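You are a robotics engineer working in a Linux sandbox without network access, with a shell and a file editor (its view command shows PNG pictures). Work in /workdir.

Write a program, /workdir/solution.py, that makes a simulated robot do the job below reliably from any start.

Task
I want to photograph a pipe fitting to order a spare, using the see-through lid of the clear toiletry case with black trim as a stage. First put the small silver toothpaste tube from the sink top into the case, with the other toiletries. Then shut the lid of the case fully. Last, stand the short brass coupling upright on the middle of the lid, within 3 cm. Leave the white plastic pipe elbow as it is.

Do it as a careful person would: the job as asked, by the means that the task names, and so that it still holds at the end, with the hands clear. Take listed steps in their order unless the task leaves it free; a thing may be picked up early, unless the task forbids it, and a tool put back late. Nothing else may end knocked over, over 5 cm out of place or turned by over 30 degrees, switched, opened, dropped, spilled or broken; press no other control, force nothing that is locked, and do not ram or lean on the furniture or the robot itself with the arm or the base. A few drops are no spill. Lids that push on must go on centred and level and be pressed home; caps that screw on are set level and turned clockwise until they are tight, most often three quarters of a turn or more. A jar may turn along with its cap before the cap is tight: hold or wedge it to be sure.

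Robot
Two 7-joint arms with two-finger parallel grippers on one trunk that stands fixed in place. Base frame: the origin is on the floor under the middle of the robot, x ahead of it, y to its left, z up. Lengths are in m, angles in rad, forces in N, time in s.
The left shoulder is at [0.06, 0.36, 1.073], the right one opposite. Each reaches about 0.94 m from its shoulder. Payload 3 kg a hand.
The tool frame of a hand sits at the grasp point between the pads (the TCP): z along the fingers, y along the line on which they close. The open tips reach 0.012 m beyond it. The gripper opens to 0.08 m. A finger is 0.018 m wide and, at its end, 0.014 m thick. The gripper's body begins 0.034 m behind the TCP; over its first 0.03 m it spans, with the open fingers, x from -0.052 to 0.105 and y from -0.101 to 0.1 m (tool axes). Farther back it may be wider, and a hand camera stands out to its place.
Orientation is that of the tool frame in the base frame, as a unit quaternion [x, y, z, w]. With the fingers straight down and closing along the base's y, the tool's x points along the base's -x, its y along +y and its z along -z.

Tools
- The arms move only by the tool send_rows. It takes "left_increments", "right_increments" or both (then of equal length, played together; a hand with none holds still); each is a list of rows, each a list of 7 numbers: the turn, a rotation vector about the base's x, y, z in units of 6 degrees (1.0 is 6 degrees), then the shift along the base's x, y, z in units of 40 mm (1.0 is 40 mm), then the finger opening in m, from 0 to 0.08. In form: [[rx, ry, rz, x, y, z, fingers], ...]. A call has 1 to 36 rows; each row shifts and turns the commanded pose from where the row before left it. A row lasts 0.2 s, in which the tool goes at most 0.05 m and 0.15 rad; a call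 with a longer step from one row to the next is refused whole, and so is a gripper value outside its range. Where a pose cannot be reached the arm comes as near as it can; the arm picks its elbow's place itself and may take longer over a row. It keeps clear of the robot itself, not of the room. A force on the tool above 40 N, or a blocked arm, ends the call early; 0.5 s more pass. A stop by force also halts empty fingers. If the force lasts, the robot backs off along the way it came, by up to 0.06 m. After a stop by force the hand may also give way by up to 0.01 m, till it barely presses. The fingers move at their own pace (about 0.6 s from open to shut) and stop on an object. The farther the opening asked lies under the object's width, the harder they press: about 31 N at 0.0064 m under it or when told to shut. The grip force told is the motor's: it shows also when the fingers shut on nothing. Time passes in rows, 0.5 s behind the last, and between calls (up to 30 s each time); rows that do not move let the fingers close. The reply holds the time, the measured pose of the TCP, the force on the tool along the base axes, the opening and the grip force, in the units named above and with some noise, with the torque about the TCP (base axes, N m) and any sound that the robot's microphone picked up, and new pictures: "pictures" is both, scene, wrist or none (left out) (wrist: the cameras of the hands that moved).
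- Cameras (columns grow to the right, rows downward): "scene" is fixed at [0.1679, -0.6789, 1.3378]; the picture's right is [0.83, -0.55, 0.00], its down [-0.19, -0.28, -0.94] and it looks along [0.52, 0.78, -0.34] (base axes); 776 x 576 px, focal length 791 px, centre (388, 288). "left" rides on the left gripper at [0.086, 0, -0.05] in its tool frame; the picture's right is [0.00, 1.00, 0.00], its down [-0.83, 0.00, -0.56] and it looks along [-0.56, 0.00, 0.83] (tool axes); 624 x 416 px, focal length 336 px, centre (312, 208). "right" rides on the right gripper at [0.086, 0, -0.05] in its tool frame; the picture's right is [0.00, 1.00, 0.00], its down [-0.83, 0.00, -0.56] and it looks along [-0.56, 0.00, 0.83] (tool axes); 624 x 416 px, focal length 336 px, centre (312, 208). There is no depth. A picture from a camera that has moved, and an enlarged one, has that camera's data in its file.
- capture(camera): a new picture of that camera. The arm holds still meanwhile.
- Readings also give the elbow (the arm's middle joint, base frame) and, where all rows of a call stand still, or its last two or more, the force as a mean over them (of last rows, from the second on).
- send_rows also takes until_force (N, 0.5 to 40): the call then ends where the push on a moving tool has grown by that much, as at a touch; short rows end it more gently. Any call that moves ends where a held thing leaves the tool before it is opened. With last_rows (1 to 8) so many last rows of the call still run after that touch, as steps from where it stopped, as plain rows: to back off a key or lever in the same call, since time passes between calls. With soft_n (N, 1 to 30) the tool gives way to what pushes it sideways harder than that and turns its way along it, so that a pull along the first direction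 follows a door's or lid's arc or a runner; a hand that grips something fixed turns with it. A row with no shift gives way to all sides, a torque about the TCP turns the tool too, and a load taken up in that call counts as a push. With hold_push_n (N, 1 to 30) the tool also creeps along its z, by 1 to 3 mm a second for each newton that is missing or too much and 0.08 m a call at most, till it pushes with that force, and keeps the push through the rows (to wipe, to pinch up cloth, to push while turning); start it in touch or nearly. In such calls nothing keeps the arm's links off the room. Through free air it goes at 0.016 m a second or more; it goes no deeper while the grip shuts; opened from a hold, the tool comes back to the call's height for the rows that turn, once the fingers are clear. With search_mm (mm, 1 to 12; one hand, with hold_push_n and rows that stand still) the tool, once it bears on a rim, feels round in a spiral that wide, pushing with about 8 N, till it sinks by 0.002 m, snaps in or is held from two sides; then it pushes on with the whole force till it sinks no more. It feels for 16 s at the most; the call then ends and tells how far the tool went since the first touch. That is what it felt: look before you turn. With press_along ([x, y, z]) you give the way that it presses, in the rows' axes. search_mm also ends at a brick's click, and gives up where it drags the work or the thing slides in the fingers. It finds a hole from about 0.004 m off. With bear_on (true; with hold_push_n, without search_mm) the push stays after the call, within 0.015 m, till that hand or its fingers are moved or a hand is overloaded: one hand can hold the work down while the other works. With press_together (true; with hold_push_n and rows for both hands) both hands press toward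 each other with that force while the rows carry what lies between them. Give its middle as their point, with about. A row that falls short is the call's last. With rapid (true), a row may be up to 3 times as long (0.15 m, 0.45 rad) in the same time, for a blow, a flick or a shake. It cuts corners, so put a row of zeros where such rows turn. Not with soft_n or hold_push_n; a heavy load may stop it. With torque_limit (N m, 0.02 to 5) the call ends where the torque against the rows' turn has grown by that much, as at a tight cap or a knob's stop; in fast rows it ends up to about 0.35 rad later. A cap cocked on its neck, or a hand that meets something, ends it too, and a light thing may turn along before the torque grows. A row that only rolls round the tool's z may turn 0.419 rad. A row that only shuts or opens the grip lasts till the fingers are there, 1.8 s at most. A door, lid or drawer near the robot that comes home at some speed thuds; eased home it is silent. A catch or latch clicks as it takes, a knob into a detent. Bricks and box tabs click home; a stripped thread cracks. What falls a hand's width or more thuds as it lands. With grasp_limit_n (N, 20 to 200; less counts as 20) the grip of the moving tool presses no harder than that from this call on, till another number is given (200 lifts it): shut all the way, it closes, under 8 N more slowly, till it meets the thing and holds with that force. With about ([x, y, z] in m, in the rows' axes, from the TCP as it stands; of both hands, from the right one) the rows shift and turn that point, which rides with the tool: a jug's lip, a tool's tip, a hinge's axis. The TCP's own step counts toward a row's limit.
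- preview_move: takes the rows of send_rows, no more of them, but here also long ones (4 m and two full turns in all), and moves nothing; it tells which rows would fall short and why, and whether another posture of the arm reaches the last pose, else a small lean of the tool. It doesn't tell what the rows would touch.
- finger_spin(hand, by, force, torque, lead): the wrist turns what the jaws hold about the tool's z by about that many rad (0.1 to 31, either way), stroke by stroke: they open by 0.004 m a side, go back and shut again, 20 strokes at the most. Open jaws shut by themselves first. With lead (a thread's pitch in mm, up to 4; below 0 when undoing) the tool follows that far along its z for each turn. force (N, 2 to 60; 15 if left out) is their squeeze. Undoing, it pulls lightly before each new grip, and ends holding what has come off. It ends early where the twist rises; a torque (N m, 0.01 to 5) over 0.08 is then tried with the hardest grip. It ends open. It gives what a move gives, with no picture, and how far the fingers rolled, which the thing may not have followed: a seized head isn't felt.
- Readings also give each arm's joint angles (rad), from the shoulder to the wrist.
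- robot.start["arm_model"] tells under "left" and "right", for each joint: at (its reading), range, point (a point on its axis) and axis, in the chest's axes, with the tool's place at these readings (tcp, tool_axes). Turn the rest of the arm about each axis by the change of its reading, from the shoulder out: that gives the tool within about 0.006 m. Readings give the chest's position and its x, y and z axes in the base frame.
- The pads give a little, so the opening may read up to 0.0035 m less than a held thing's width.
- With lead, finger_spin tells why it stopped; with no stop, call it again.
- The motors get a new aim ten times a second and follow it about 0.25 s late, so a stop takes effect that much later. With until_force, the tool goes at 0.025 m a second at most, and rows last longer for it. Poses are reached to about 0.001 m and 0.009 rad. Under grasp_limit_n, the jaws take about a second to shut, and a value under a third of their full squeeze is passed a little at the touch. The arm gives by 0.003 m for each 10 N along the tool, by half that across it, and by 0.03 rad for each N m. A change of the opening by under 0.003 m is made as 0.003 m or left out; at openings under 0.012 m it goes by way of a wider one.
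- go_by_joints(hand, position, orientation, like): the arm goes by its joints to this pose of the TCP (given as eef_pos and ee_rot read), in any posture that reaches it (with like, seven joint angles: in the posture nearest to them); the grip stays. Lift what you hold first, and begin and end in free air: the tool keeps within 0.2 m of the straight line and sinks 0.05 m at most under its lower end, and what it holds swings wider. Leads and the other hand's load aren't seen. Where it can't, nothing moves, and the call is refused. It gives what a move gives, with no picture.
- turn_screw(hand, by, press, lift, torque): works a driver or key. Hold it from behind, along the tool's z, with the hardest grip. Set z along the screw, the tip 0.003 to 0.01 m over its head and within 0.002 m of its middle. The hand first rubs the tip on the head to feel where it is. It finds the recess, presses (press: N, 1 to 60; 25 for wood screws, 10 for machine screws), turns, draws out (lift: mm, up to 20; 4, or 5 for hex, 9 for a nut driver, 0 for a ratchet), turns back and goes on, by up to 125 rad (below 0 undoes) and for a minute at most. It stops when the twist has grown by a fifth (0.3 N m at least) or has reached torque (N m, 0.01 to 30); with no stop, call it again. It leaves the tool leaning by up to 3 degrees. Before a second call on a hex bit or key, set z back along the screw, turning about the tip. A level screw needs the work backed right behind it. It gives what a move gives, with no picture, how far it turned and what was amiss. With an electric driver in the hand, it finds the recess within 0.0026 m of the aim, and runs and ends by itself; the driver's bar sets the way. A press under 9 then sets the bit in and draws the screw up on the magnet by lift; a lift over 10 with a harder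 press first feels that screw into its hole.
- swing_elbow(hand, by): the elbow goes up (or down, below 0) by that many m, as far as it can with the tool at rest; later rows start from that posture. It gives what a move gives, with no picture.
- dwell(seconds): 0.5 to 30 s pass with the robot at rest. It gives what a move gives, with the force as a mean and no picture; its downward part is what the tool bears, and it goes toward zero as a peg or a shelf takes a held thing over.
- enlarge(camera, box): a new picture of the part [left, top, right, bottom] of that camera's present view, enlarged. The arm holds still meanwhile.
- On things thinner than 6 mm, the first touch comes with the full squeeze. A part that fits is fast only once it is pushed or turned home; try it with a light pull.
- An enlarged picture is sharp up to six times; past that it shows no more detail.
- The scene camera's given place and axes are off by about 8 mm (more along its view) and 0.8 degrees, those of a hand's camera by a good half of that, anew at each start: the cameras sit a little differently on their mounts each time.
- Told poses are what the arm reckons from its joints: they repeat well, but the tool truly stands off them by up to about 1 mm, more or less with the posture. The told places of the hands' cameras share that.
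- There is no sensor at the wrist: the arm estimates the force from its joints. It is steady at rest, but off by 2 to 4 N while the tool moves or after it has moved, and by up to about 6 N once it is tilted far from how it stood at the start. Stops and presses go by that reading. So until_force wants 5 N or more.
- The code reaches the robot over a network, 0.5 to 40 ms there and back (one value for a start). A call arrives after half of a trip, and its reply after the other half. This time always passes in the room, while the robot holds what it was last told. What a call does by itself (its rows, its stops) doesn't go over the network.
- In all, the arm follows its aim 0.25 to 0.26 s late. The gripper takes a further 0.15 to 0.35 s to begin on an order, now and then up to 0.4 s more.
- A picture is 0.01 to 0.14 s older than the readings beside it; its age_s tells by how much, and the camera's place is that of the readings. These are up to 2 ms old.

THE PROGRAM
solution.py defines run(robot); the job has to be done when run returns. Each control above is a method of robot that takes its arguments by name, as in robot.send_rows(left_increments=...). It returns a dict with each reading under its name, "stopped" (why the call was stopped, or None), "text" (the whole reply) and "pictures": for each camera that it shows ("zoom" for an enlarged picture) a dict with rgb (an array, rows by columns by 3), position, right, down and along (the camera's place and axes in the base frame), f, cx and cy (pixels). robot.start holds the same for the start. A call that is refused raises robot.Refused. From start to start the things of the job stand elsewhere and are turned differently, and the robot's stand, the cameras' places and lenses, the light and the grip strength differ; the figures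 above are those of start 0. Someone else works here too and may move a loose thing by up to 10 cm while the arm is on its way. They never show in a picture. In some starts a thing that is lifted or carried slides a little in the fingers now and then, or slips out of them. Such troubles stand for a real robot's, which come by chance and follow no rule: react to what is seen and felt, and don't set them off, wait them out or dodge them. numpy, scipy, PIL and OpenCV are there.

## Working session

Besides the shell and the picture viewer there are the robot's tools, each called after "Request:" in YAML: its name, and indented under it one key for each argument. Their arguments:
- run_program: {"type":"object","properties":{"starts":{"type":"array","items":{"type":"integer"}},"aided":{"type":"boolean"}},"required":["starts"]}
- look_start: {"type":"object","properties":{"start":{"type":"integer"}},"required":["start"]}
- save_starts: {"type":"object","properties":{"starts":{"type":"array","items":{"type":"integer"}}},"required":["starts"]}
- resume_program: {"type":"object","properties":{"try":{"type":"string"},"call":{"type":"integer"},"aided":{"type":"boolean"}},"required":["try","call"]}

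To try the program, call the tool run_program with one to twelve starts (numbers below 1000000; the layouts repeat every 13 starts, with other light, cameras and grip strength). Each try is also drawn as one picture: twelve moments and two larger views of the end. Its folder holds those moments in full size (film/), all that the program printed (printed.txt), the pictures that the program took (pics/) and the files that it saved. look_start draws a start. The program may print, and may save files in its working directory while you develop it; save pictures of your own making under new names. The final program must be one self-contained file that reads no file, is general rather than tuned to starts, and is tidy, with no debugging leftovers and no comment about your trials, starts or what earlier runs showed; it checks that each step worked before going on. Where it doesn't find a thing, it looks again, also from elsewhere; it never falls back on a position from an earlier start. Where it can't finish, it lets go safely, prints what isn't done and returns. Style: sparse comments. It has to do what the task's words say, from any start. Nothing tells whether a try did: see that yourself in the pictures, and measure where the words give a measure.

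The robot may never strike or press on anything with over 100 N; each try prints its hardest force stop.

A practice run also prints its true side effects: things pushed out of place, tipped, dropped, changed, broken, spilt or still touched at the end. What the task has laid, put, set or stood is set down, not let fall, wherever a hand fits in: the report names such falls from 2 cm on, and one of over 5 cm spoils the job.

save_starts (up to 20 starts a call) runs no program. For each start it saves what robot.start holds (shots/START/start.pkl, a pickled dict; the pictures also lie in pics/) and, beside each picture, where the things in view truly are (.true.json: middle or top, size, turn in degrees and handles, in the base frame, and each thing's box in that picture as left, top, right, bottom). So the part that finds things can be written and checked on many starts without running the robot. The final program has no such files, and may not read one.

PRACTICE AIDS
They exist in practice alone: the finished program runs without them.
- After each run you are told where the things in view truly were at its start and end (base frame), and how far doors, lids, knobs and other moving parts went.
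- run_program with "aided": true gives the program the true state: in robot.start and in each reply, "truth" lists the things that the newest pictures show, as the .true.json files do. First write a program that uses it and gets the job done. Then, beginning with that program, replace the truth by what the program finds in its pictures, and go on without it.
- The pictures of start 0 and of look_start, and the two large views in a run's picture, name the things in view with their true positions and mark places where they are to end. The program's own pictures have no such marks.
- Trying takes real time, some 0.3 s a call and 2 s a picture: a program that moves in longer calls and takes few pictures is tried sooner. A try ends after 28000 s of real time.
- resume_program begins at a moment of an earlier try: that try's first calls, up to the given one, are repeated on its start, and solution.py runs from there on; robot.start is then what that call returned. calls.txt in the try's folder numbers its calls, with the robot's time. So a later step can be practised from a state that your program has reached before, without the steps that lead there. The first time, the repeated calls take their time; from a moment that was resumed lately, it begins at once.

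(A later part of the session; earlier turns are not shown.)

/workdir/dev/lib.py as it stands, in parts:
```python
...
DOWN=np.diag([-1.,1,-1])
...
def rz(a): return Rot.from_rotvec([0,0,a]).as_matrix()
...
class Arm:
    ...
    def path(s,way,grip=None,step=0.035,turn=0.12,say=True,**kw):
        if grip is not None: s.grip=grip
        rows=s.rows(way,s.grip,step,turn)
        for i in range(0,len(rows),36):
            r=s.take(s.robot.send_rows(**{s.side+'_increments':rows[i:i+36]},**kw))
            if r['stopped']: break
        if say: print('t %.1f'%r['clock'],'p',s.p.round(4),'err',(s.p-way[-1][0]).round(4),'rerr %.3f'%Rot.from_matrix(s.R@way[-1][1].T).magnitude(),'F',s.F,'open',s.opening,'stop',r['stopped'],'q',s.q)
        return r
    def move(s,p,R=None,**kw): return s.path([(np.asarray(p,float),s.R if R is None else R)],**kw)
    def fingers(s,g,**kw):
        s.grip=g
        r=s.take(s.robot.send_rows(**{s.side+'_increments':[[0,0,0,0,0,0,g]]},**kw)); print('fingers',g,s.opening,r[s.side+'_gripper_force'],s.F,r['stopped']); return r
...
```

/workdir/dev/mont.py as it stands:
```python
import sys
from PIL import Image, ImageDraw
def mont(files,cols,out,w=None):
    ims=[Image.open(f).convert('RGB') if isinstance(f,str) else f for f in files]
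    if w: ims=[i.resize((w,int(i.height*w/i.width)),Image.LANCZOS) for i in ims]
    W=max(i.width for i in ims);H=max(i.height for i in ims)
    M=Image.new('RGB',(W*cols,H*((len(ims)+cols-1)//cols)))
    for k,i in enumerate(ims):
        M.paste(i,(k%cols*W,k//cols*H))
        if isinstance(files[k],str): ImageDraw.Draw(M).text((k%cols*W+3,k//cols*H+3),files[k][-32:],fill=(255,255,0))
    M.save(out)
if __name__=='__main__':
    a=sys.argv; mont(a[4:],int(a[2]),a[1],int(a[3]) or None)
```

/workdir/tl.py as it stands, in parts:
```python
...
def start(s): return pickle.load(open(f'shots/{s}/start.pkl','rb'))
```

View /tmp/a.png

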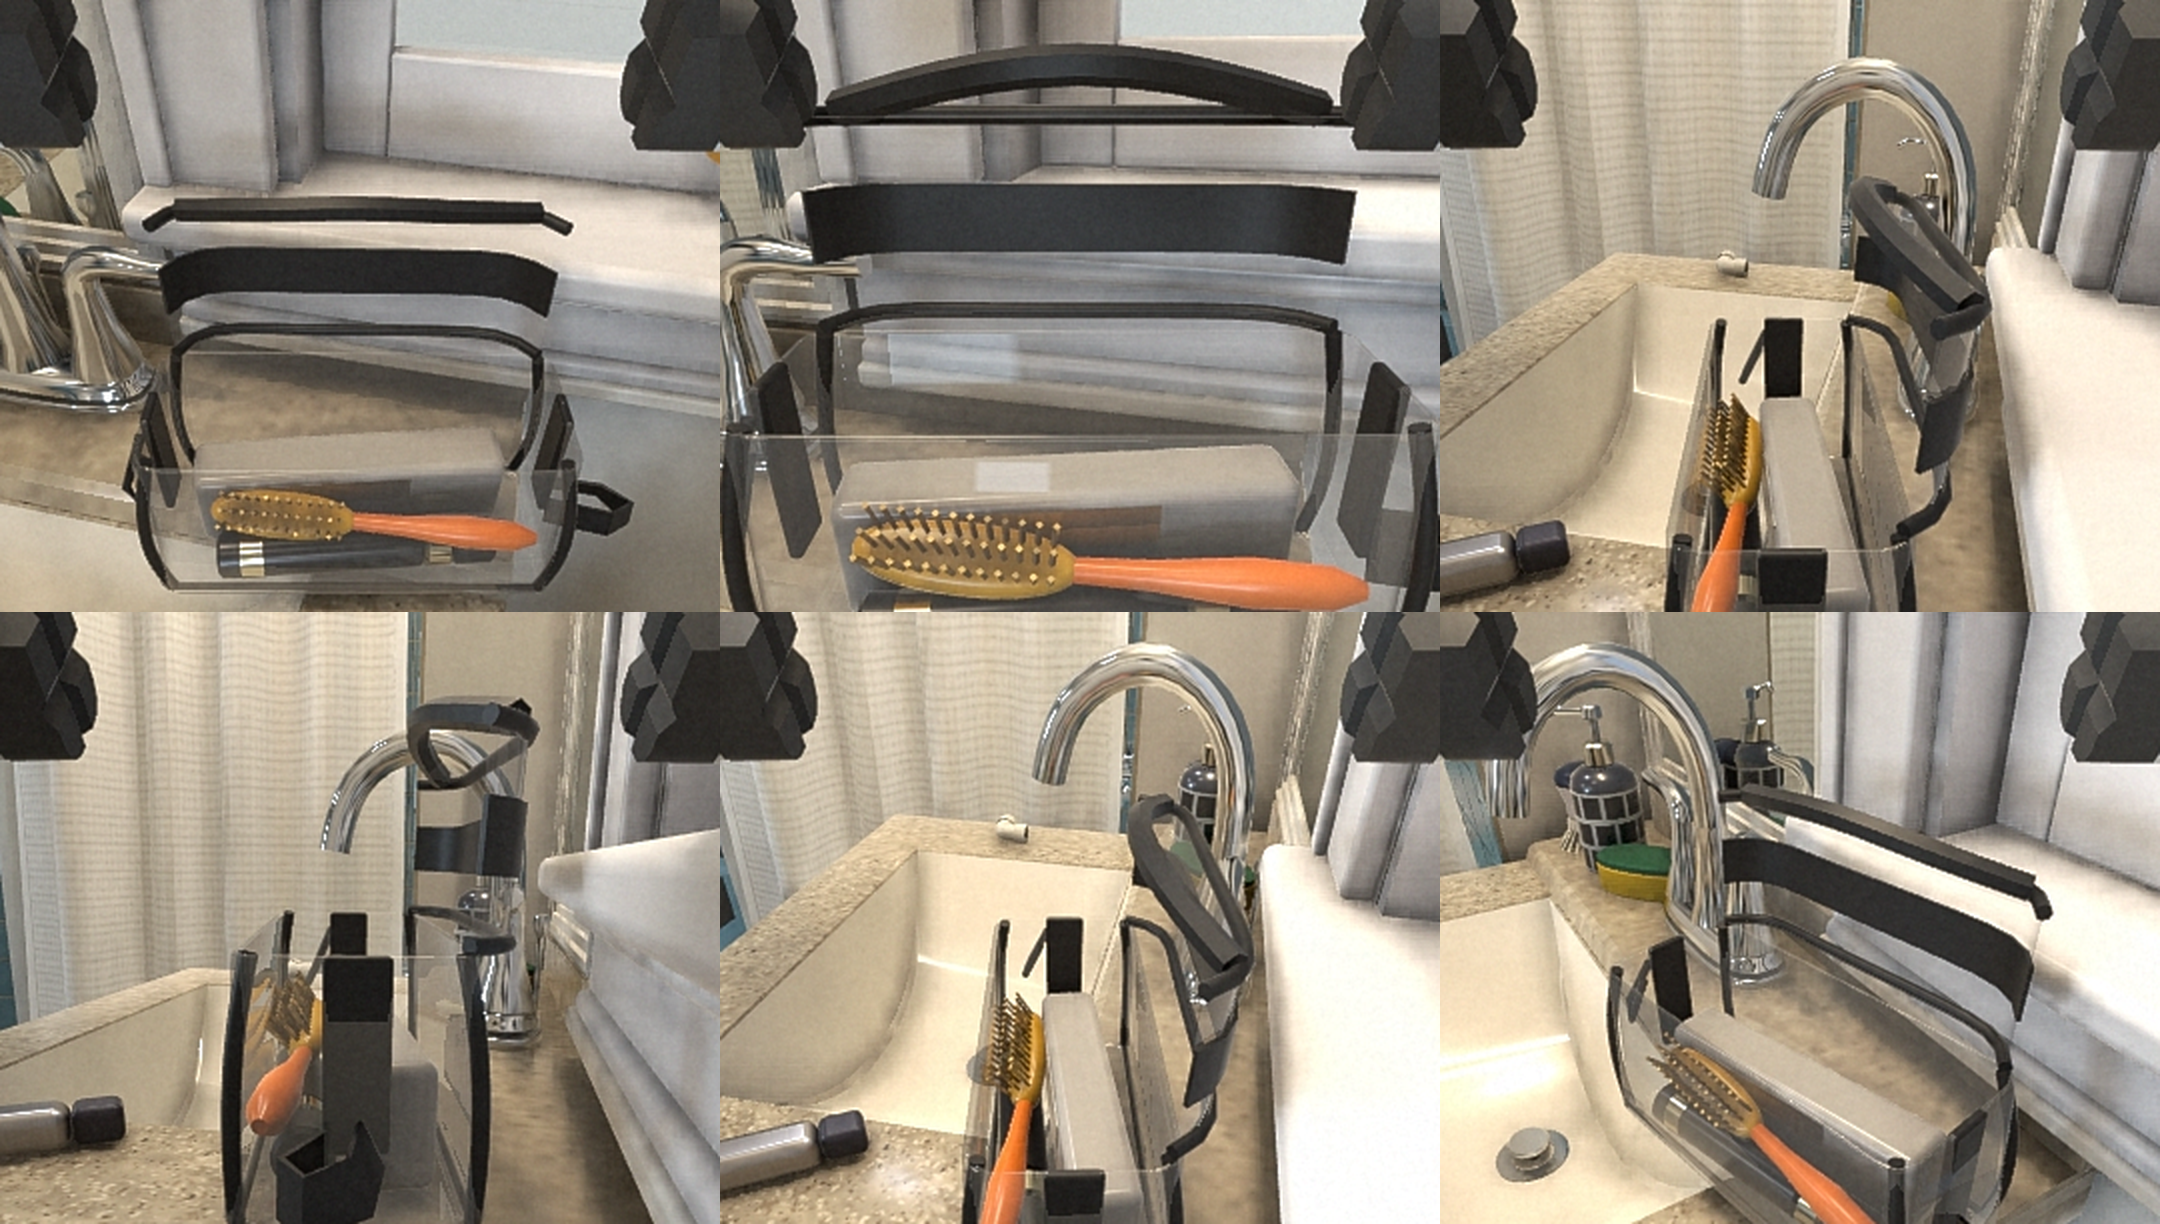

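View /workdir/runs/002_start0/film.png

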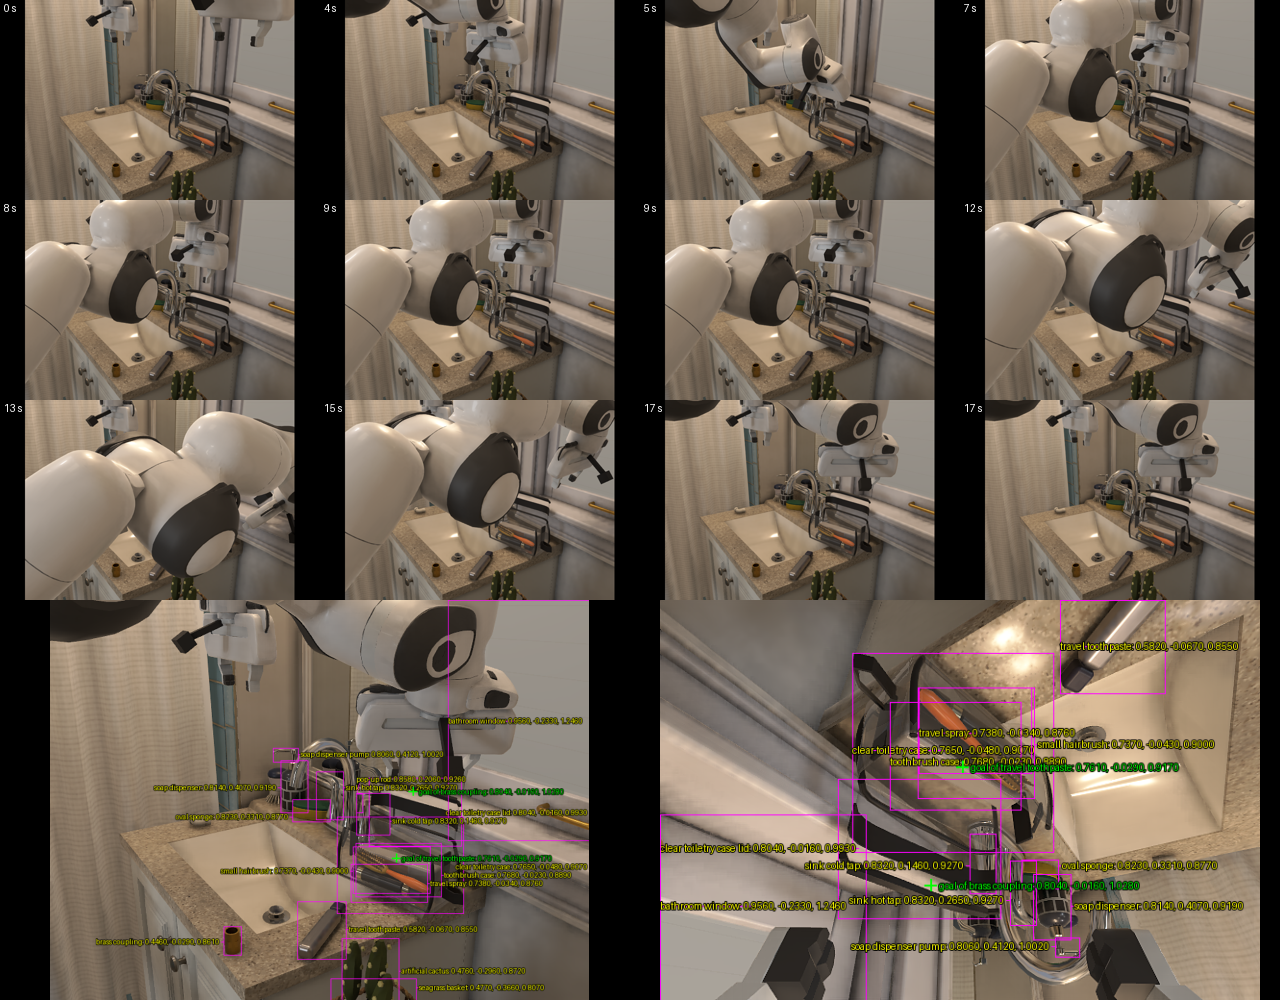

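```bash
cd /workdir; cat > dev/ba.py <<'E'
import numpy as np, cv2, pickle, json
from scipy.spatial.transform import Rotation as Rot
from scipy.optimize import least_squares
from PIL import Image
def load(fn):
    d=json.load(open(fn[:-4]+'.json')); d={k:np.array(v) if isinstance(v,list) else v for k,v in d.items()}
    d['rgb']=np.array(Image.open(fn).convert('RGB')); return d
def axes(p):
    A=np.array([p['right'],p['down'],p['along']]).T
    U,_,Vt=np.linalg.svd(A); return U@Vt
def fix(p,m):
    A=axes(p); q=dict(p); q['position']=p['position']+A@m[:3]
    A=A@Rot.from_rotvec(m[3:]).as_matrix(); q['right'],q['down'],q['along']=A.T; return q
def proj(p,X):
    c=(np.asarray(X)-p['position'])@np.array([p['right'],p['down'],p['along']]).T
    return c[...,:2]/c[...,2:]*p['f']+[p['cx'],p['cy']]
def rays(p,uv):
    uv=np.atleast_2d(uv).astype(float); d=((uv[:,0:1]-p['cx'])*p['right']+(uv[:,1:2]-p['cy'])*p['down'])/p['f']+p['along']
    return d/np.linalg.norm(d,axis=1,keepdims=True)
def matches(pics,maskf=None):
    sift=cv2.SIFT_create(contrastThreshold=0.02); K=[]
    for p in pics:
        g=cv2.cvtColor(p['rgb'],cv2.COLOR_RGB2GRAY); m=np.full(g.shape,255,np.uint8)
        if p['f']<400: m[290:,:210]=0; m[290:,414:]=0
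        k,d=sift.detectAndCompute(g,m); K.append((np.array([x.pt for x in k])+0.25,d))
    M=[];bf=cv2.BFMatcher()
    for i in range(len(pics)):
        for j in range(i):
            if np.linalg.norm(pics[i]['position']-pics[j]['position'])<0.02 or K[i][1] is None or K[j][1] is None: continue
            mm=[a for a,b in bf.knnMatch(K[i][1],K[j][1],k=2) if a.distance<0.75*b.distance]
            if len(mm)<5: continue
            a=K[i][0][[m.queryIdx for m in mm]]; b=K[j][0][[m.trainIdx for m in mm]]
            M.append((i,j,a,b))
    return M
def epi(pics,M,m):
    P=[fix(p,m) for p in pics]; out=[]
    for i,j,a,b in M:
        ra,rb=rays(P[i],a),rays(P[j],b); t=P[j]['position']-P[i]['position']; t/=np.linalg.norm(t)
        na,nb=np.cross(t,ra),np.cross(t,rb)
        out.append((na*rb).sum(1)/np.sqrt((na**2).sum(1)/P[j]['f']**2+(nb**2).sum(1)/P[i]['f']**2))
    return np.concatenate(out)
def calib(pics):
    M=matches(pics); m=np.zeros(6)
    for sc in [6,3,1,0.5]:
        r=least_squares(lambda m:np.r_[epi(pics,M,m),m/([0.005]*3+[0.008]*3)*0.3],m,loss='cauchy',f_scale=sc,x_scale=0.005); m=r.x
    e=epi(pics,M,m); return m,(np.abs(e)<1).sum(),len(e),np.median(np.abs(e[np.abs(e)<3]))
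def tri(obs):
    A=np.zeros((3,3));b=np.zeros(3)
    for p,uv in obs:
        d=rays(p,uv)[0];Q=np.eye(3)-np.outer(d,d);A+=Q;b+=Q@p['position']
    X=np.linalg.solve(A,b); return X,[float(np.linalg.norm(proj(p,X)-uv).round(1)) for p,uv in obs]
E
cat > /tmp/t.py <<'E'
import sys;sys.path.insert(0,'dev')
from ba import *
S=pickle.load(open('runs/002_start0/e1.pkl','rb'))
W=[s[0] for s in S];Z=[s[1] for s in S]
print(calib(W)); print(calib(Z)); m=calib(W+Z); print(m); m=m[0]
Z=[fix(p,m) for p in Z];W=[fix(p,m) for p in W]
P=np.array([0.794,-0.021,0.957]);v=np.array([-0.222,0.975,0]);u=np.cross(v,[0,0,1]);B=np.array([u,v,[0,0,1]])
def T(name,*o):
    X,e=tri([(Z[i],(a%624,b%416)) for i,a,b in o]); print(name,(B@(X-P)*1000).round(1),e)
T('front rim R',(0,102,160),(2,1304,160),(5,1678,499),(7,1039,902),(8,1463,904))
T('front rim L',(0,524,160),(2,1823,160),(5,1639,717),(7,1012,1143),(8,1745,1096))
T('hinge R',(0,133,271),(2,1335,326),(5,1460,500),(7,847,911))
T('hinge L',(0,496,271),(2,1793,329),(5,1514,718),(7,891,1145))
T('tabR front top',(2,1299,221),(5,1600,490),(7,971,893))
T('tabR back top',(2,1310,267),(5,1533,490),(7,911,893))
T('tabL front top',(2,1828,222),(5,1594,721),(7,968,1148))
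T('tabL back top',(2,1819,268),(5,1558,721),(7,933,1148))
T('band R low',(0,123,308),(5,1441,568),(7,829,959))
T('band R up',(0,113,351),(5,1420,591),(7,808,981))
T('front trim R',(0,102,393),(5,1421,710),(7,810,1075),(8,1314,1154))
T('front bottom R',(0,133,36),(2,1357,70),(4,766,422))
T('brush tip',(0,135,85),(2,1354,113),(6,408,942),(4,763,457))
E
python3 /tmp/t.py
```

```text
(array([ 0.00038538, -0.00472473,  0.00042606,  0.01066448, -0.00558036,
        0.00081011]), np.int64(1285), 2159, np.float64(0.16751878908307707))
(array([ 0.00171573, -0.00712899, -0.00099733,  0.00537381, -0.00863645,
        0.00306222]), np.int64(441), 1528, np.float64(0.3352488640371549))
(array([ 0.00058121, -0.00516532, -0.00056458,  0.00972724, -0.0058458 ,
       -0.00032443]), np.int64(2487), 6616, np.float64(0.2181950253466042))
front rim R [-67.5 -90.4  -2.1] [0.9, 1.9, 0.9, 2.0, 1.5]
front rim L [-67.8  90.2  -2. ] [0.9, 0.6, 1.2, 0.2, 1.7]
hinge R [  1.5 -90.   -0.4] [3.7, 3.0, 6.1, 2.8]
hinge L [ 1.8 90.  -0.2] [1.9, 2.5, 1.9, 1.2]
tabR front top [-43.5 -95.6  -1.8] [0.3, 1.4, 1.1]
tabR back top [-22.9 -95.3  -2.7] [1.5, 2.1, 1.2]
tabL front top [-42.9  96.4  -2.2] [0.9, 0.4, 0.2]
tabL back top [-22.9  96.7  -2.4] [1.8, 0.6, 0.6]
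band R low [  4.  -90.6  23.5] [1.0, 1.1, 0.5]
band R up [  9.5 -94.8  38.1] [10.0, 12.1, 4.2]
front trim R [  4.5 -90.3  69. ] [2.4, 0.7, 2.3, 1.3]
front bottom R [-70.5 -96.9 -99.4] [1.0, 5.2, 5.2]
brush tip [-64.6 -88.7 -60.9] [1.9, 1.2, 0.6, 2.4]
```

```bash
cd /workdir; cat >> /tmp/t.py <<'E'
g=np.mgrid[-90:40:1.,-150:120:1.,-105:100:1.].astype(np.float32)
X=g.reshape(3,-1).T
cnt=np.zeros(len(X),np.int8);bad=np.zeros(len(X),np.int8)
Xw=(X/1000)@B.astype(np.float32)+P.astype(np.float32)
del g
idx=np.arange(len(X))
for p in Z+W:
    m=cv2.GaussianBlur(p['rgb'],(0,0),0.7).max(2)<95
    uv=proj(p,Xw[idx]); i=np.round(uv-0.5).astype(int); ok=(i[:,0]>=0)&(i[:,0]<624)&(i[:,1]>=0)&(i[:,1]<416)
    d=m[i[:,1].clip(0,415),i[:,0].clip(0,623)]
    cnt[idx]+=ok&d; bad[idx]+=ok&~d
    idx=idx[bad[idx]<=2]
idx=idx[cnt[idx]>=8]; Y=X[idx]; print(len(Y)); np.save('/tmp/vox.npy',Y)
def view(a,b,c,S=4):
    im=np.full((1200,1200,3),255,np.uint8)
    for k in range(-150,151,10):
        col=(200,200,200) if k%50 else (120,120,255)
        cv2.line(im,(600+k*S,0),(600+k*S,1199),col);cv2.line(im,(0,600-k*S),(1199,600-k*S),col)
    o=np.argsort(-Y[:,c])
    for y in Y[o]:
        t=(y[c]-Y[:,c].min())/np.ptp(Y[:,c]); cv2.rectangle(im,(int(600+y[a]*S-2),int(600-y[b]*S-2)),(int(600+y[a]*S+1),int(600-y[b]*S+1)),(int(255*t),0,int(255*(1-t))),-1)
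    return im
A=np.hstack([view(1,2,0)[180:1040],view(0,2,1)[180:1040,200:800],view(0,1,2)[180:1040,200:800]])
cv2.imwrite('/tmp/a.png',A)
E
python3 /tmp/t.py | tail -1
```

```text
240244
```

View /tmp/a.png

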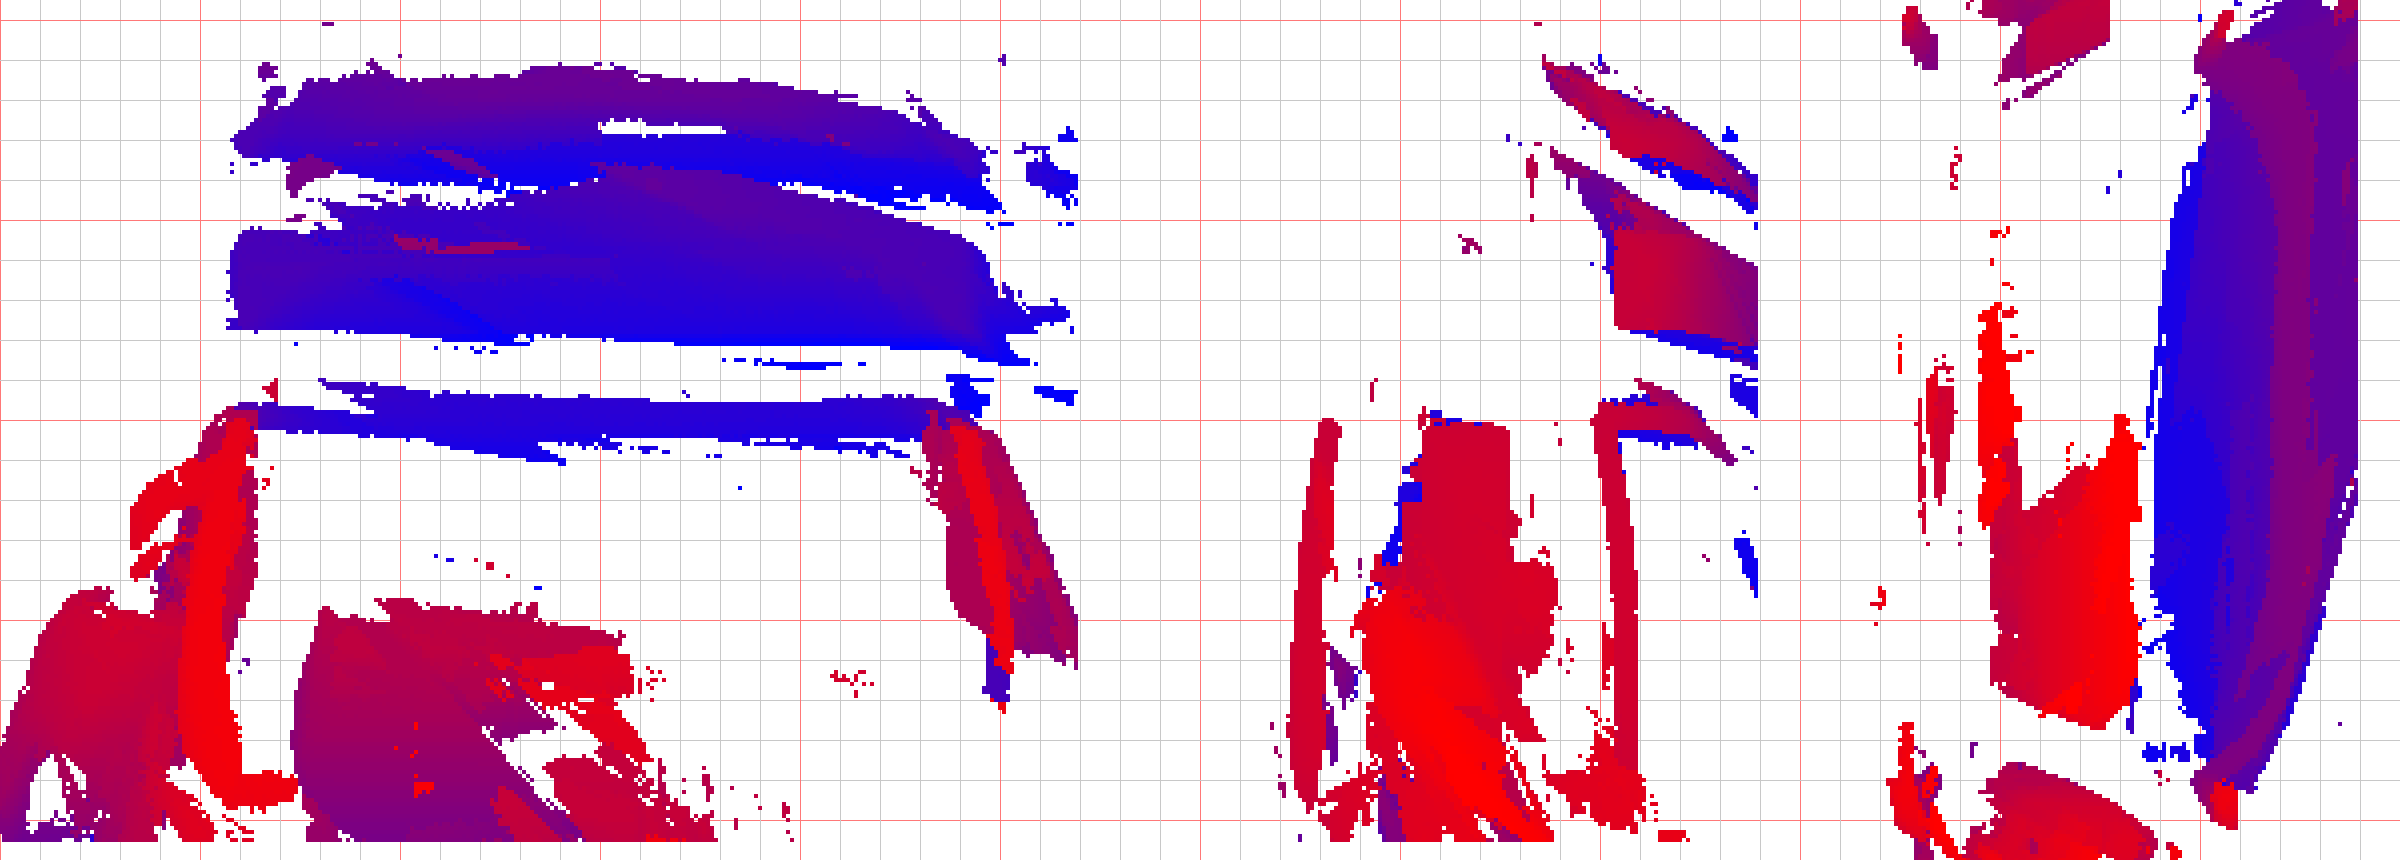

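```bash
cd /workdir; cat > dev/model0.py <<'E'
import sys;sys.path.insert(0,'dev')
from ba import *
S=pickle.load(open('runs/002_start0/e1.pkl','rb'))
m=np.array([ 0.00058121, -0.00516532, -0.00056458,  0.00972724, -0.0058458 ,-0.00032443])
W=[fix(s[0],m) for s in S];Z=[fix(s[1],m) for s in S]
P=np.array([0.794,-0.021,0.957]);v=np.array([-0.222,0.975,0]);u=np.cross(v,[0,0,1]);B=np.array([u,v,[0,0,1]])
def lid(a,vv,h,ang=92.3):
    t=np.radians(ang); return np.stack(np.broadcast_arrays(-a*np.cos(t)+h*np.sin(t),vv,a*np.sin(t)+h*np.cos(t)),-1)
def sym(vs,hs): vs=np.array(vs,float);hs=np.array(hs,float); return np.r_[-vs[::-1],vs[1:]],np.r_[hs[::-1],hs[1:]]
def lines():
    L=[]
    for s in (1,-1):
        L.append([(-67.5,90*s,-2),(-71,96,-25),(-73,100,-50),(-74,100,-70),(-73,96,-93)]*np.array([1,1,1.]));L[-1][1:,1]*=s
        b=L[-1].copy();b[:,0]=-66-b[:,0];L.append(b)
        L.append(np.array([(-43.3,99*s,-48),(-43.3,96*s,-2),(-22.9,96*s,-2),(-22.9,99*s,-48)]))
    vs,hs=sym([0,35,62,78,90],[21,20.5,18.5,13,2])
    for a in (-1.5,67.5): L.append(lid(a,vs,hs))
    vs,hs=sym([0,35,62,78,91],[23,22.5,20.5,15,3])
    for a in (23.5,43.5): L.append(lid(a,vs,hs))
    vs,hs=sym([0,20,40,60,76],[0,2,6,12,18]); _,As=sym([0,20,40,60,76],[82,81,79,76,72])
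    L.append(lid(As,vs,hs))
    return L
def over(p,L,S=2):
    im=cv2.resize(p['rgb'],None,fx=S,fy=S,interpolation=cv2.INTER_CUBIC)
    im=(255*(im/255.)**0.7).astype(np.uint8)
    for l in L:
        uv=proj(p,np.array(l)/1000@B+P)*S-0.5
        cv2.polylines(im,[np.round(uv*8).astype(np.int32)],False,(0,255,0),1,cv2.LINE_AA,3)
        for q in uv: cv2.circle(im,tuple(np.round(q).astype(int)),2,(255,0,0),-1)
    return im
if __name__=='__main__':
    from mont import mont
    L=lines()
    ims=[Image.fromarray(over(W[i],L,3)[390:1248,450:1400]).rotate(180) for i in (0,1,5,6)]
    mont(ims,2,'/tmp/a.png')
E
python3 dev/model0.py
```

```text
(no output)
```

View /tmp/a.png

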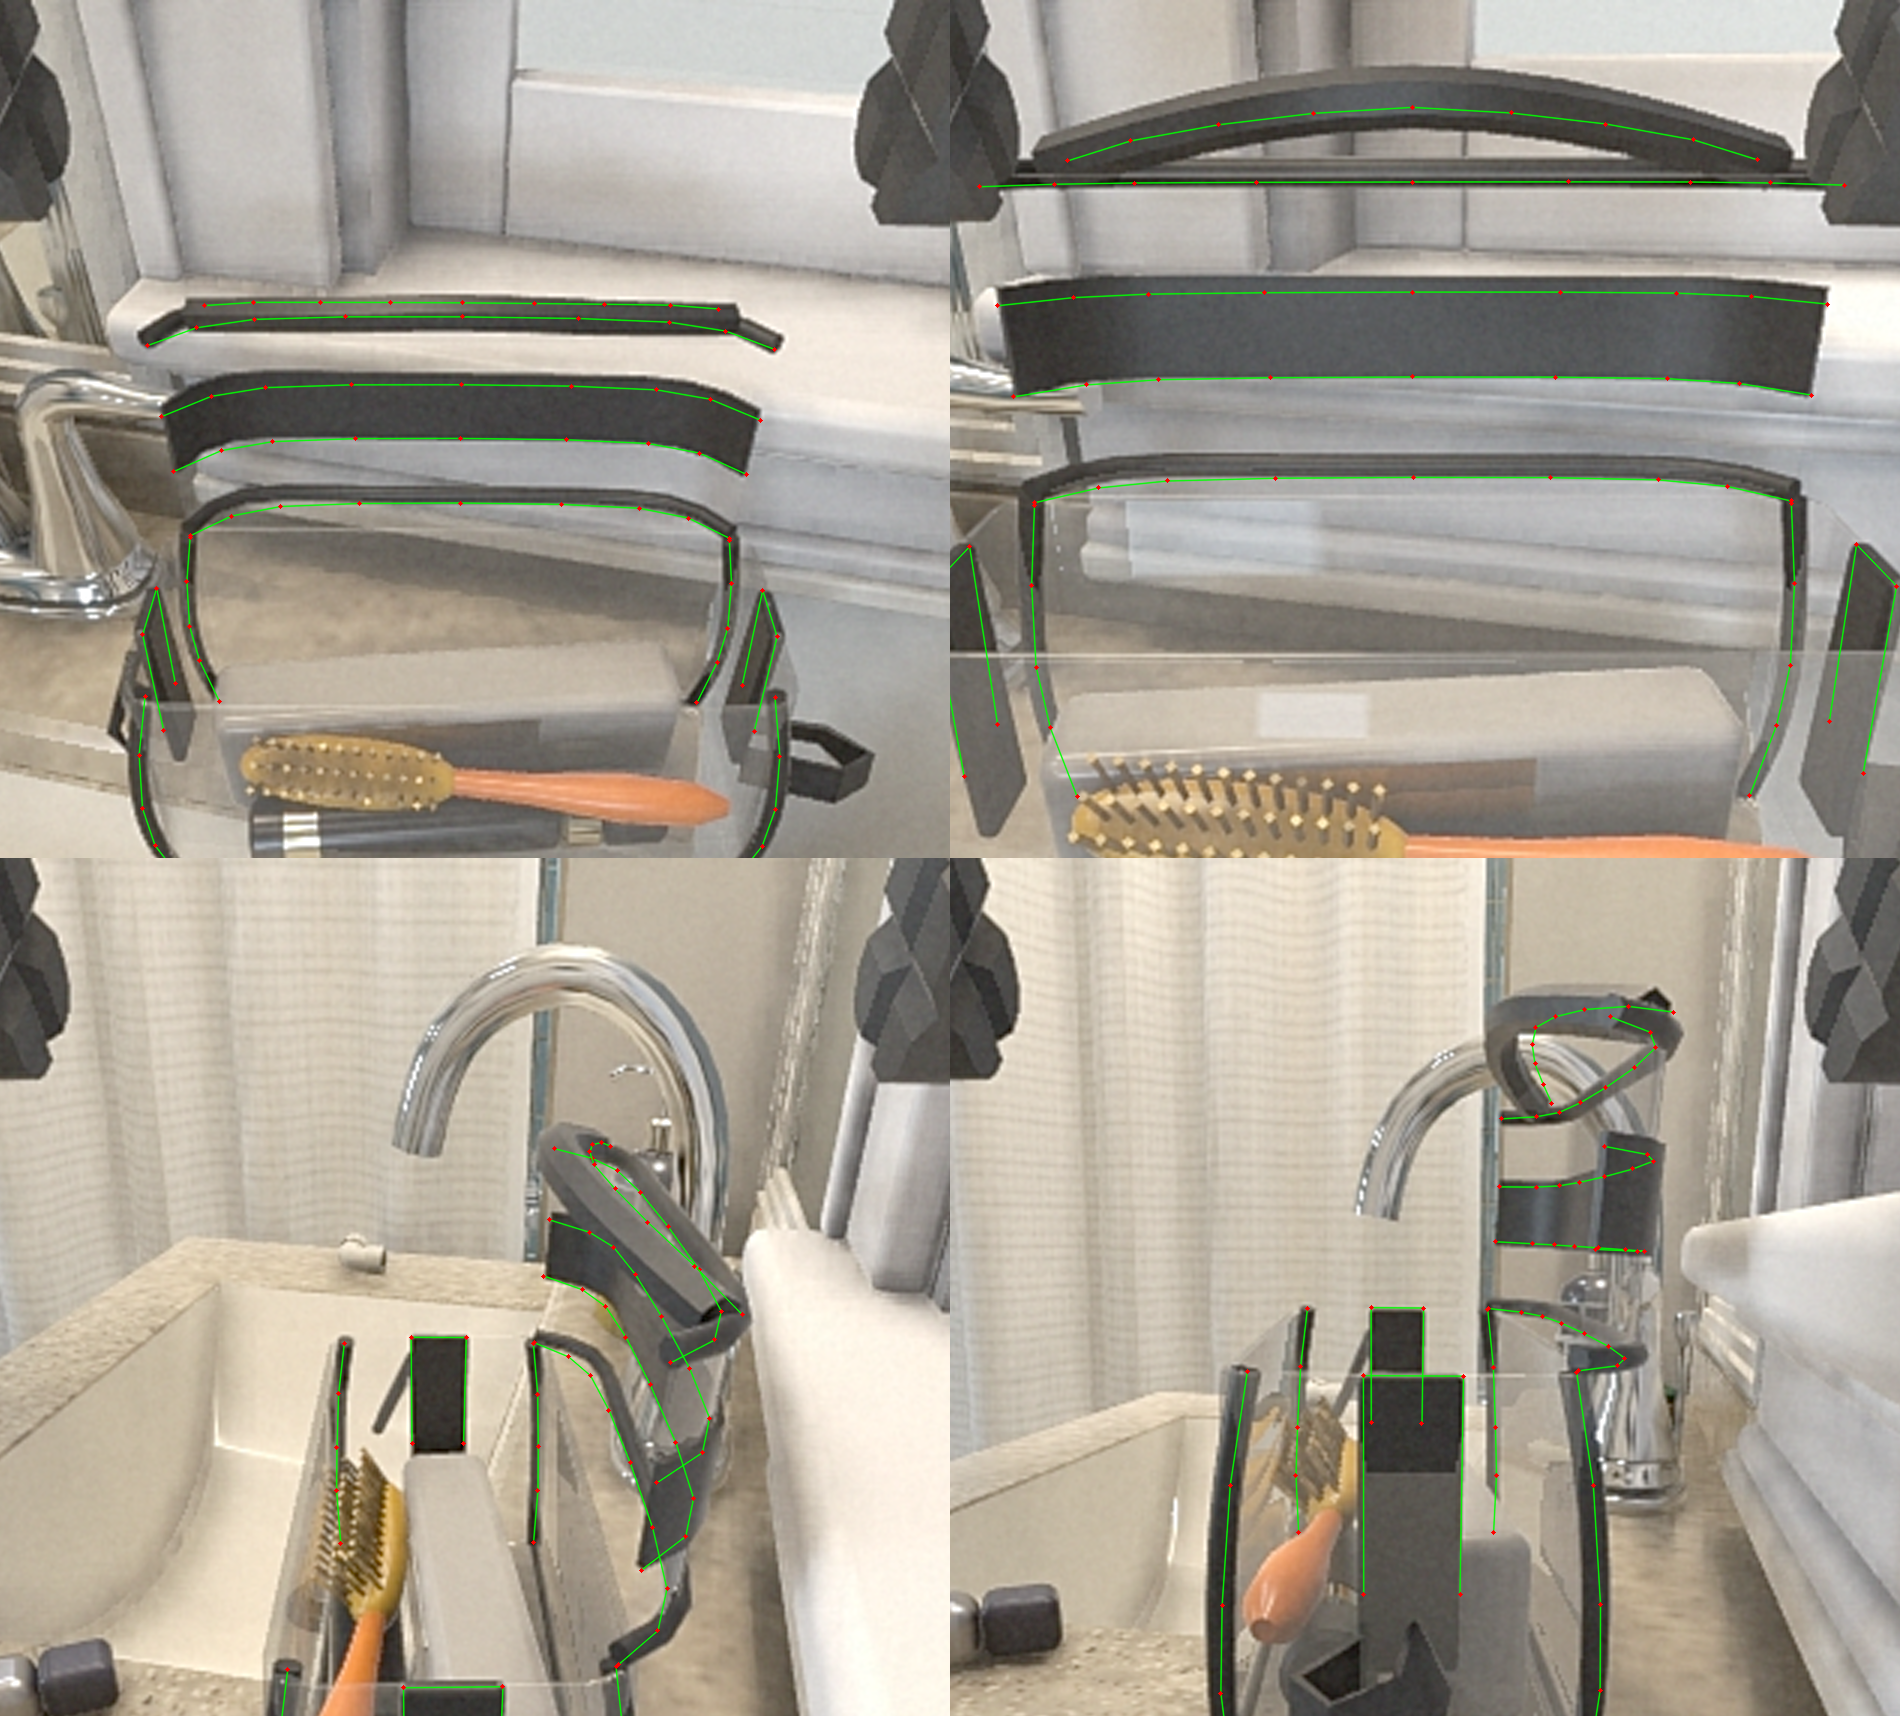

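```bash
cd /workdir; cat > dev/e2.py <<'E'
def proj(p,X):
    c=(np.asarray(X)-p['position'])@np.array([p['right'],p['down'],p['along']]).T
    return c[...,:2]/c[...,2:]*p['f']+[p['cx'],p['cy']]
def run(robot):
    sc=robot.start['pictures']['scene']
    arm=Arm(robot,'right'); shots=[]
    p=np.array([0.56,-0.17,1.17])
    d=p-sc['position']; yaw=np.arctan2(d[1],d[0]); print(yaw)
    for y,g in [(yaw,0.08),(yaw,0.026),(yaw-np.pi/2,0.026),(yaw-np.pi/2,0.0),(yaw+np.pi/2,0.026)]:
        r=arm.move(p,rz(y)@DOWN,grip=g); r=arm.fingers(g,pictures='wrist')
        c=proj(sc,p+[0,0,0.055])
        z=robot.enlarge(camera='scene',box=[int(c[0]-170),max(0,int(c[1]-130)),int(c[0]+170),int(c[1]+130)])
        shots.append((arm.p,arm.R,z['pictures']['zoom'],r['pictures']['right']))
    pickle.dump(shots,open('e2.pkl','wb'))
E
cat dev/lib.py dev/e2.py > solution.py
```

```text
(no output)
```

Request:
run_program:
  starts: [0]
  aided: true

```text
start 0: the program ran to its end; ended at 18 s after 15 calls; force stops 0; side effects: none; picture: runs/003_start0/film.png
truly, at the start (base frame, m): travel toothpaste middle [0.582, -0.067, 0.855], turned 33.0 degrees; clear toiletry case middle [0.765, -0.048, 0.907], turned -77.0 degrees; clear toiletry case lid middle [0.804, -0.016, 0.993], turned to 92.3 degrees (shut 0.0, open 95.0); brass coupling middle [0.446, -0.029, 0.861], turned -170.0 degrees; bathroom window middle [0.956, -0.233, 1.246], slid to 0.0 (shut 0.0, open 0.46); sink cold tap middle [0.832, 0.146, 0.927], turned to 0.0 degrees (shut 0.0, open 80.0); soap dispenser pump middle [0.806, 0.412, 1.002], slid to -0.0 (shut 0.0, open 0.014); sink hot tap middle [0.832, 0.265, 0.927], turned to 0.0 degrees (shut 0.0, open 80.0); pop-up rod middle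 [0.858, 0.206, 0.926], slid to -0.0 (shut 0.0, open 0.03); small hairbrush middle [0.737, -0.043, 0.9], turned -78.0 degrees; toothbrush case middle [0.768, -0.023, 0.889], turned -72.0 degrees; travel spray middle [0.738, -0.034, 0.876], turned -73.0 degrees; oval sponge middle [0.823, 0.331, 0.877]; soap dispenser middle [0.814, 0.407, 0.919], turned -125.0 degrees
truly, at the end (base frame, m): travel toothpaste middle [0.582, -0.067, 0.855], turned 33.0 degrees; clear toiletry case middle [0.765, -0.048, 0.907], turned -77.0 degrees; clear toiletry case lid middle [0.804, -0.016, 0.993], turned to 92.3 degrees (shut 0.0, open 95.0); brass coupling middle [0.446, -0.029, 0.861], turned -170.0 degrees; small hairbrush middle [0.737, -0.043, 0.9], turned -78.0 degrees; travel spray middle [0.738, -0.034, 0.876], turned -73.0 degrees; toothbrush case middle [0.768, -0.023, 0.889], turned -72.0 degrees; sink cold tap middle [0.832, 0.146, 0.927], turned to 0.0 degrees (shut 0.0, open 80.0); artificial cactus middle [0.476, -0.296, 0.872], turned -94.0 degrees; soap dispenser pump middle [0.806, 0.412, 1.002], slid to -0.0 (shut 0.0, open 0.014); sink hot tap middle [0.832, 0.265, 0.927], turned to 0.0 degrees (shut 0.0, open 80.0); pop-up rod middle [0.858, 0.206, 0.926], slid to -0.0 (shut 0.0, open 0.03); artificial boxwood middle [0.461, -0.376, 0.824], turned -95.0 degrees; bathroom window middle [0.956, -0.233, 1.246], slid to 0.0 (shut 0.0, open 0.46); seagrass basket middle [0.477, -0.366, 0.807], turned -95.0 degrees; oval sponge middle [0.823, 0.331, 0.877]
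truly, parts that move: clear toiletry case lid turns from 0 (shut) to 95 (open) degrees: 92.3 at the start, 92.3 to 92.3 on the way, 92.3 at the end; bathroom window slides from 0 (shut) to 460 (open) mm: 0 at the start, 0 to 0 on the way, 0 at the end; sink cold tap turns from 0 (shut) to 80 (open) degrees: 0 at the start, 0 to 0 on the way, 0 at the end; soap dispenser pump slides from 0 (shut) to 14 (open) mm: -0 at the start, -0 to -0 on the way, -0 at the end; sink hot tap turns from 0 (shut) to 80 (open) degrees: 0 at the start, 0 to 0 on the way, 0 at the end; pop-up rod slides from 0 (shut) to 30 (open) mm: -0 at the start, -0 to -0 on the way, -0 at the end
0.9143129778049415
t 2.1 p [ 0.5598 -0.1695  1.1698] err [-0.0002  0.0005 -0.0002] rerr 0.006 F [ 0.6 -0.7  0.3] open 0.08 stop None q [0.225, -0.089, 0.131, 1.918, 0.016, 1.311, -0.565]
fingers 0.08 0.08 0.1 [ 0.7 -0.8  0.2] None
t 4.2 p [ 0.5597 -0.1697  1.1701] err [-0.0003  0.0003  0.0001] rerr 0.008 F [ 1.2 -0.1 -0.1] open 0.0259 stop None q [0.227, -0.089, 0.134, 1.916, 0.003, 1.314, -0.557]
fingers 0.026 0.0259 0.1 [ 1.3 -0.1 -0.1] None
t 8.3 p [ 0.5599 -0.1696  1.17  ] err [-0.0001  0.0004  0.    ] rerr 0.010 F [0.6 0.2 0.2] open 0.0259 stop None q [0.168, -0.094, 0.187, 1.923, 0.021, 1.304, 1.011]
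fingers 0.026 0.0259 0.0 [0.5 0.  0.3] None
t 10.2 p [ 0.56   -0.1696  1.1701] err [0.     0.0004 0.0001] rerr 0.004 F [-0.1  0.4 -0.3] open 0.0 stop None q [0.168, -0.089, 0.188, 1.916, 0.014, 1.314, 1.011]
fingers 0.0 0.0 24.0 [-0.4  0.4 -0.2] None
t 16.1 p [ 0.5598 -0.1695  1.1698] err [-0.0002  0.0005 -0.0002] rerr 1.222 F [-0.1  0.6 -1. ] open 0.0259 stop None q [-1.918, -1.712, 0.737, 1.782, 1.546, 2.417, 2.07]
fingers 0.026 0.0259 0.0 [-0.2  0.7 -0.9] None
```

```bash
cd /workdir; cat > /tmp/t.py <<'E'
import sys;sys.path.insert(0,'dev')
from ba import *
from mont import mont
S=pickle.load(open('runs/003_start0/e2.pkl','rb'))
ims=[]
for k,(p,R,z,w) in enumerate(S[:4]):
    # rectify on the tool's y-z or x-z plane, 4 px/mm
    a=np.arange(-125,125,0.25);b=np.arange(-150,30,0.25)
    A,Bz=np.meshgrid(a,b)
    ax=R[:,1] if k<2 else R[:,0]
    X=p+(A[...,None]*ax+Bz[...,None]*R[:,2])/1000
    uv=proj(z,X).astype(np.float32)-0.5
    im=cv2.remap(z['rgb'],uv[...,0],uv[...,1],cv2.INTER_CUBIC)
    for t in range(-120,121,10):
        cv2.line(im,(500+4*t,0),(500+4*t,719),(255,0,0) if t%50==0 else (0,160,0),1)
    for t in range(-150,31,10):
        cv2.line(im,(0,600+4*t),(999,600+4*t),(255,0,0) if t%50==0 else (0,160,0),1)
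    ims.append(Image.fromarray(cv2.addWeighted(im,0.4,cv2.remap(z['rgb'],uv[...,0],uv[...,1],cv2.INTER_CUBIC),0.6,0)))
    print(np.linalg.norm(p-z['position']), R.T@(z['position']-p))
mont(ims,2,'/tmp/a.png')
E
python3 /tmp/t.py
```

```text
0.6640734447333367 [ 0.64194815  0.00098534 -0.16998571]
0.6640144350840576 [ 6.43373391e-01 -5.94929549e-04 -1.64272628e-01]
0.6641324641967143 [-0.00280018 -0.64142106 -0.17217174]
0.6642681612120215 [-0.00257805 -0.64306247 -0.16648186]
```

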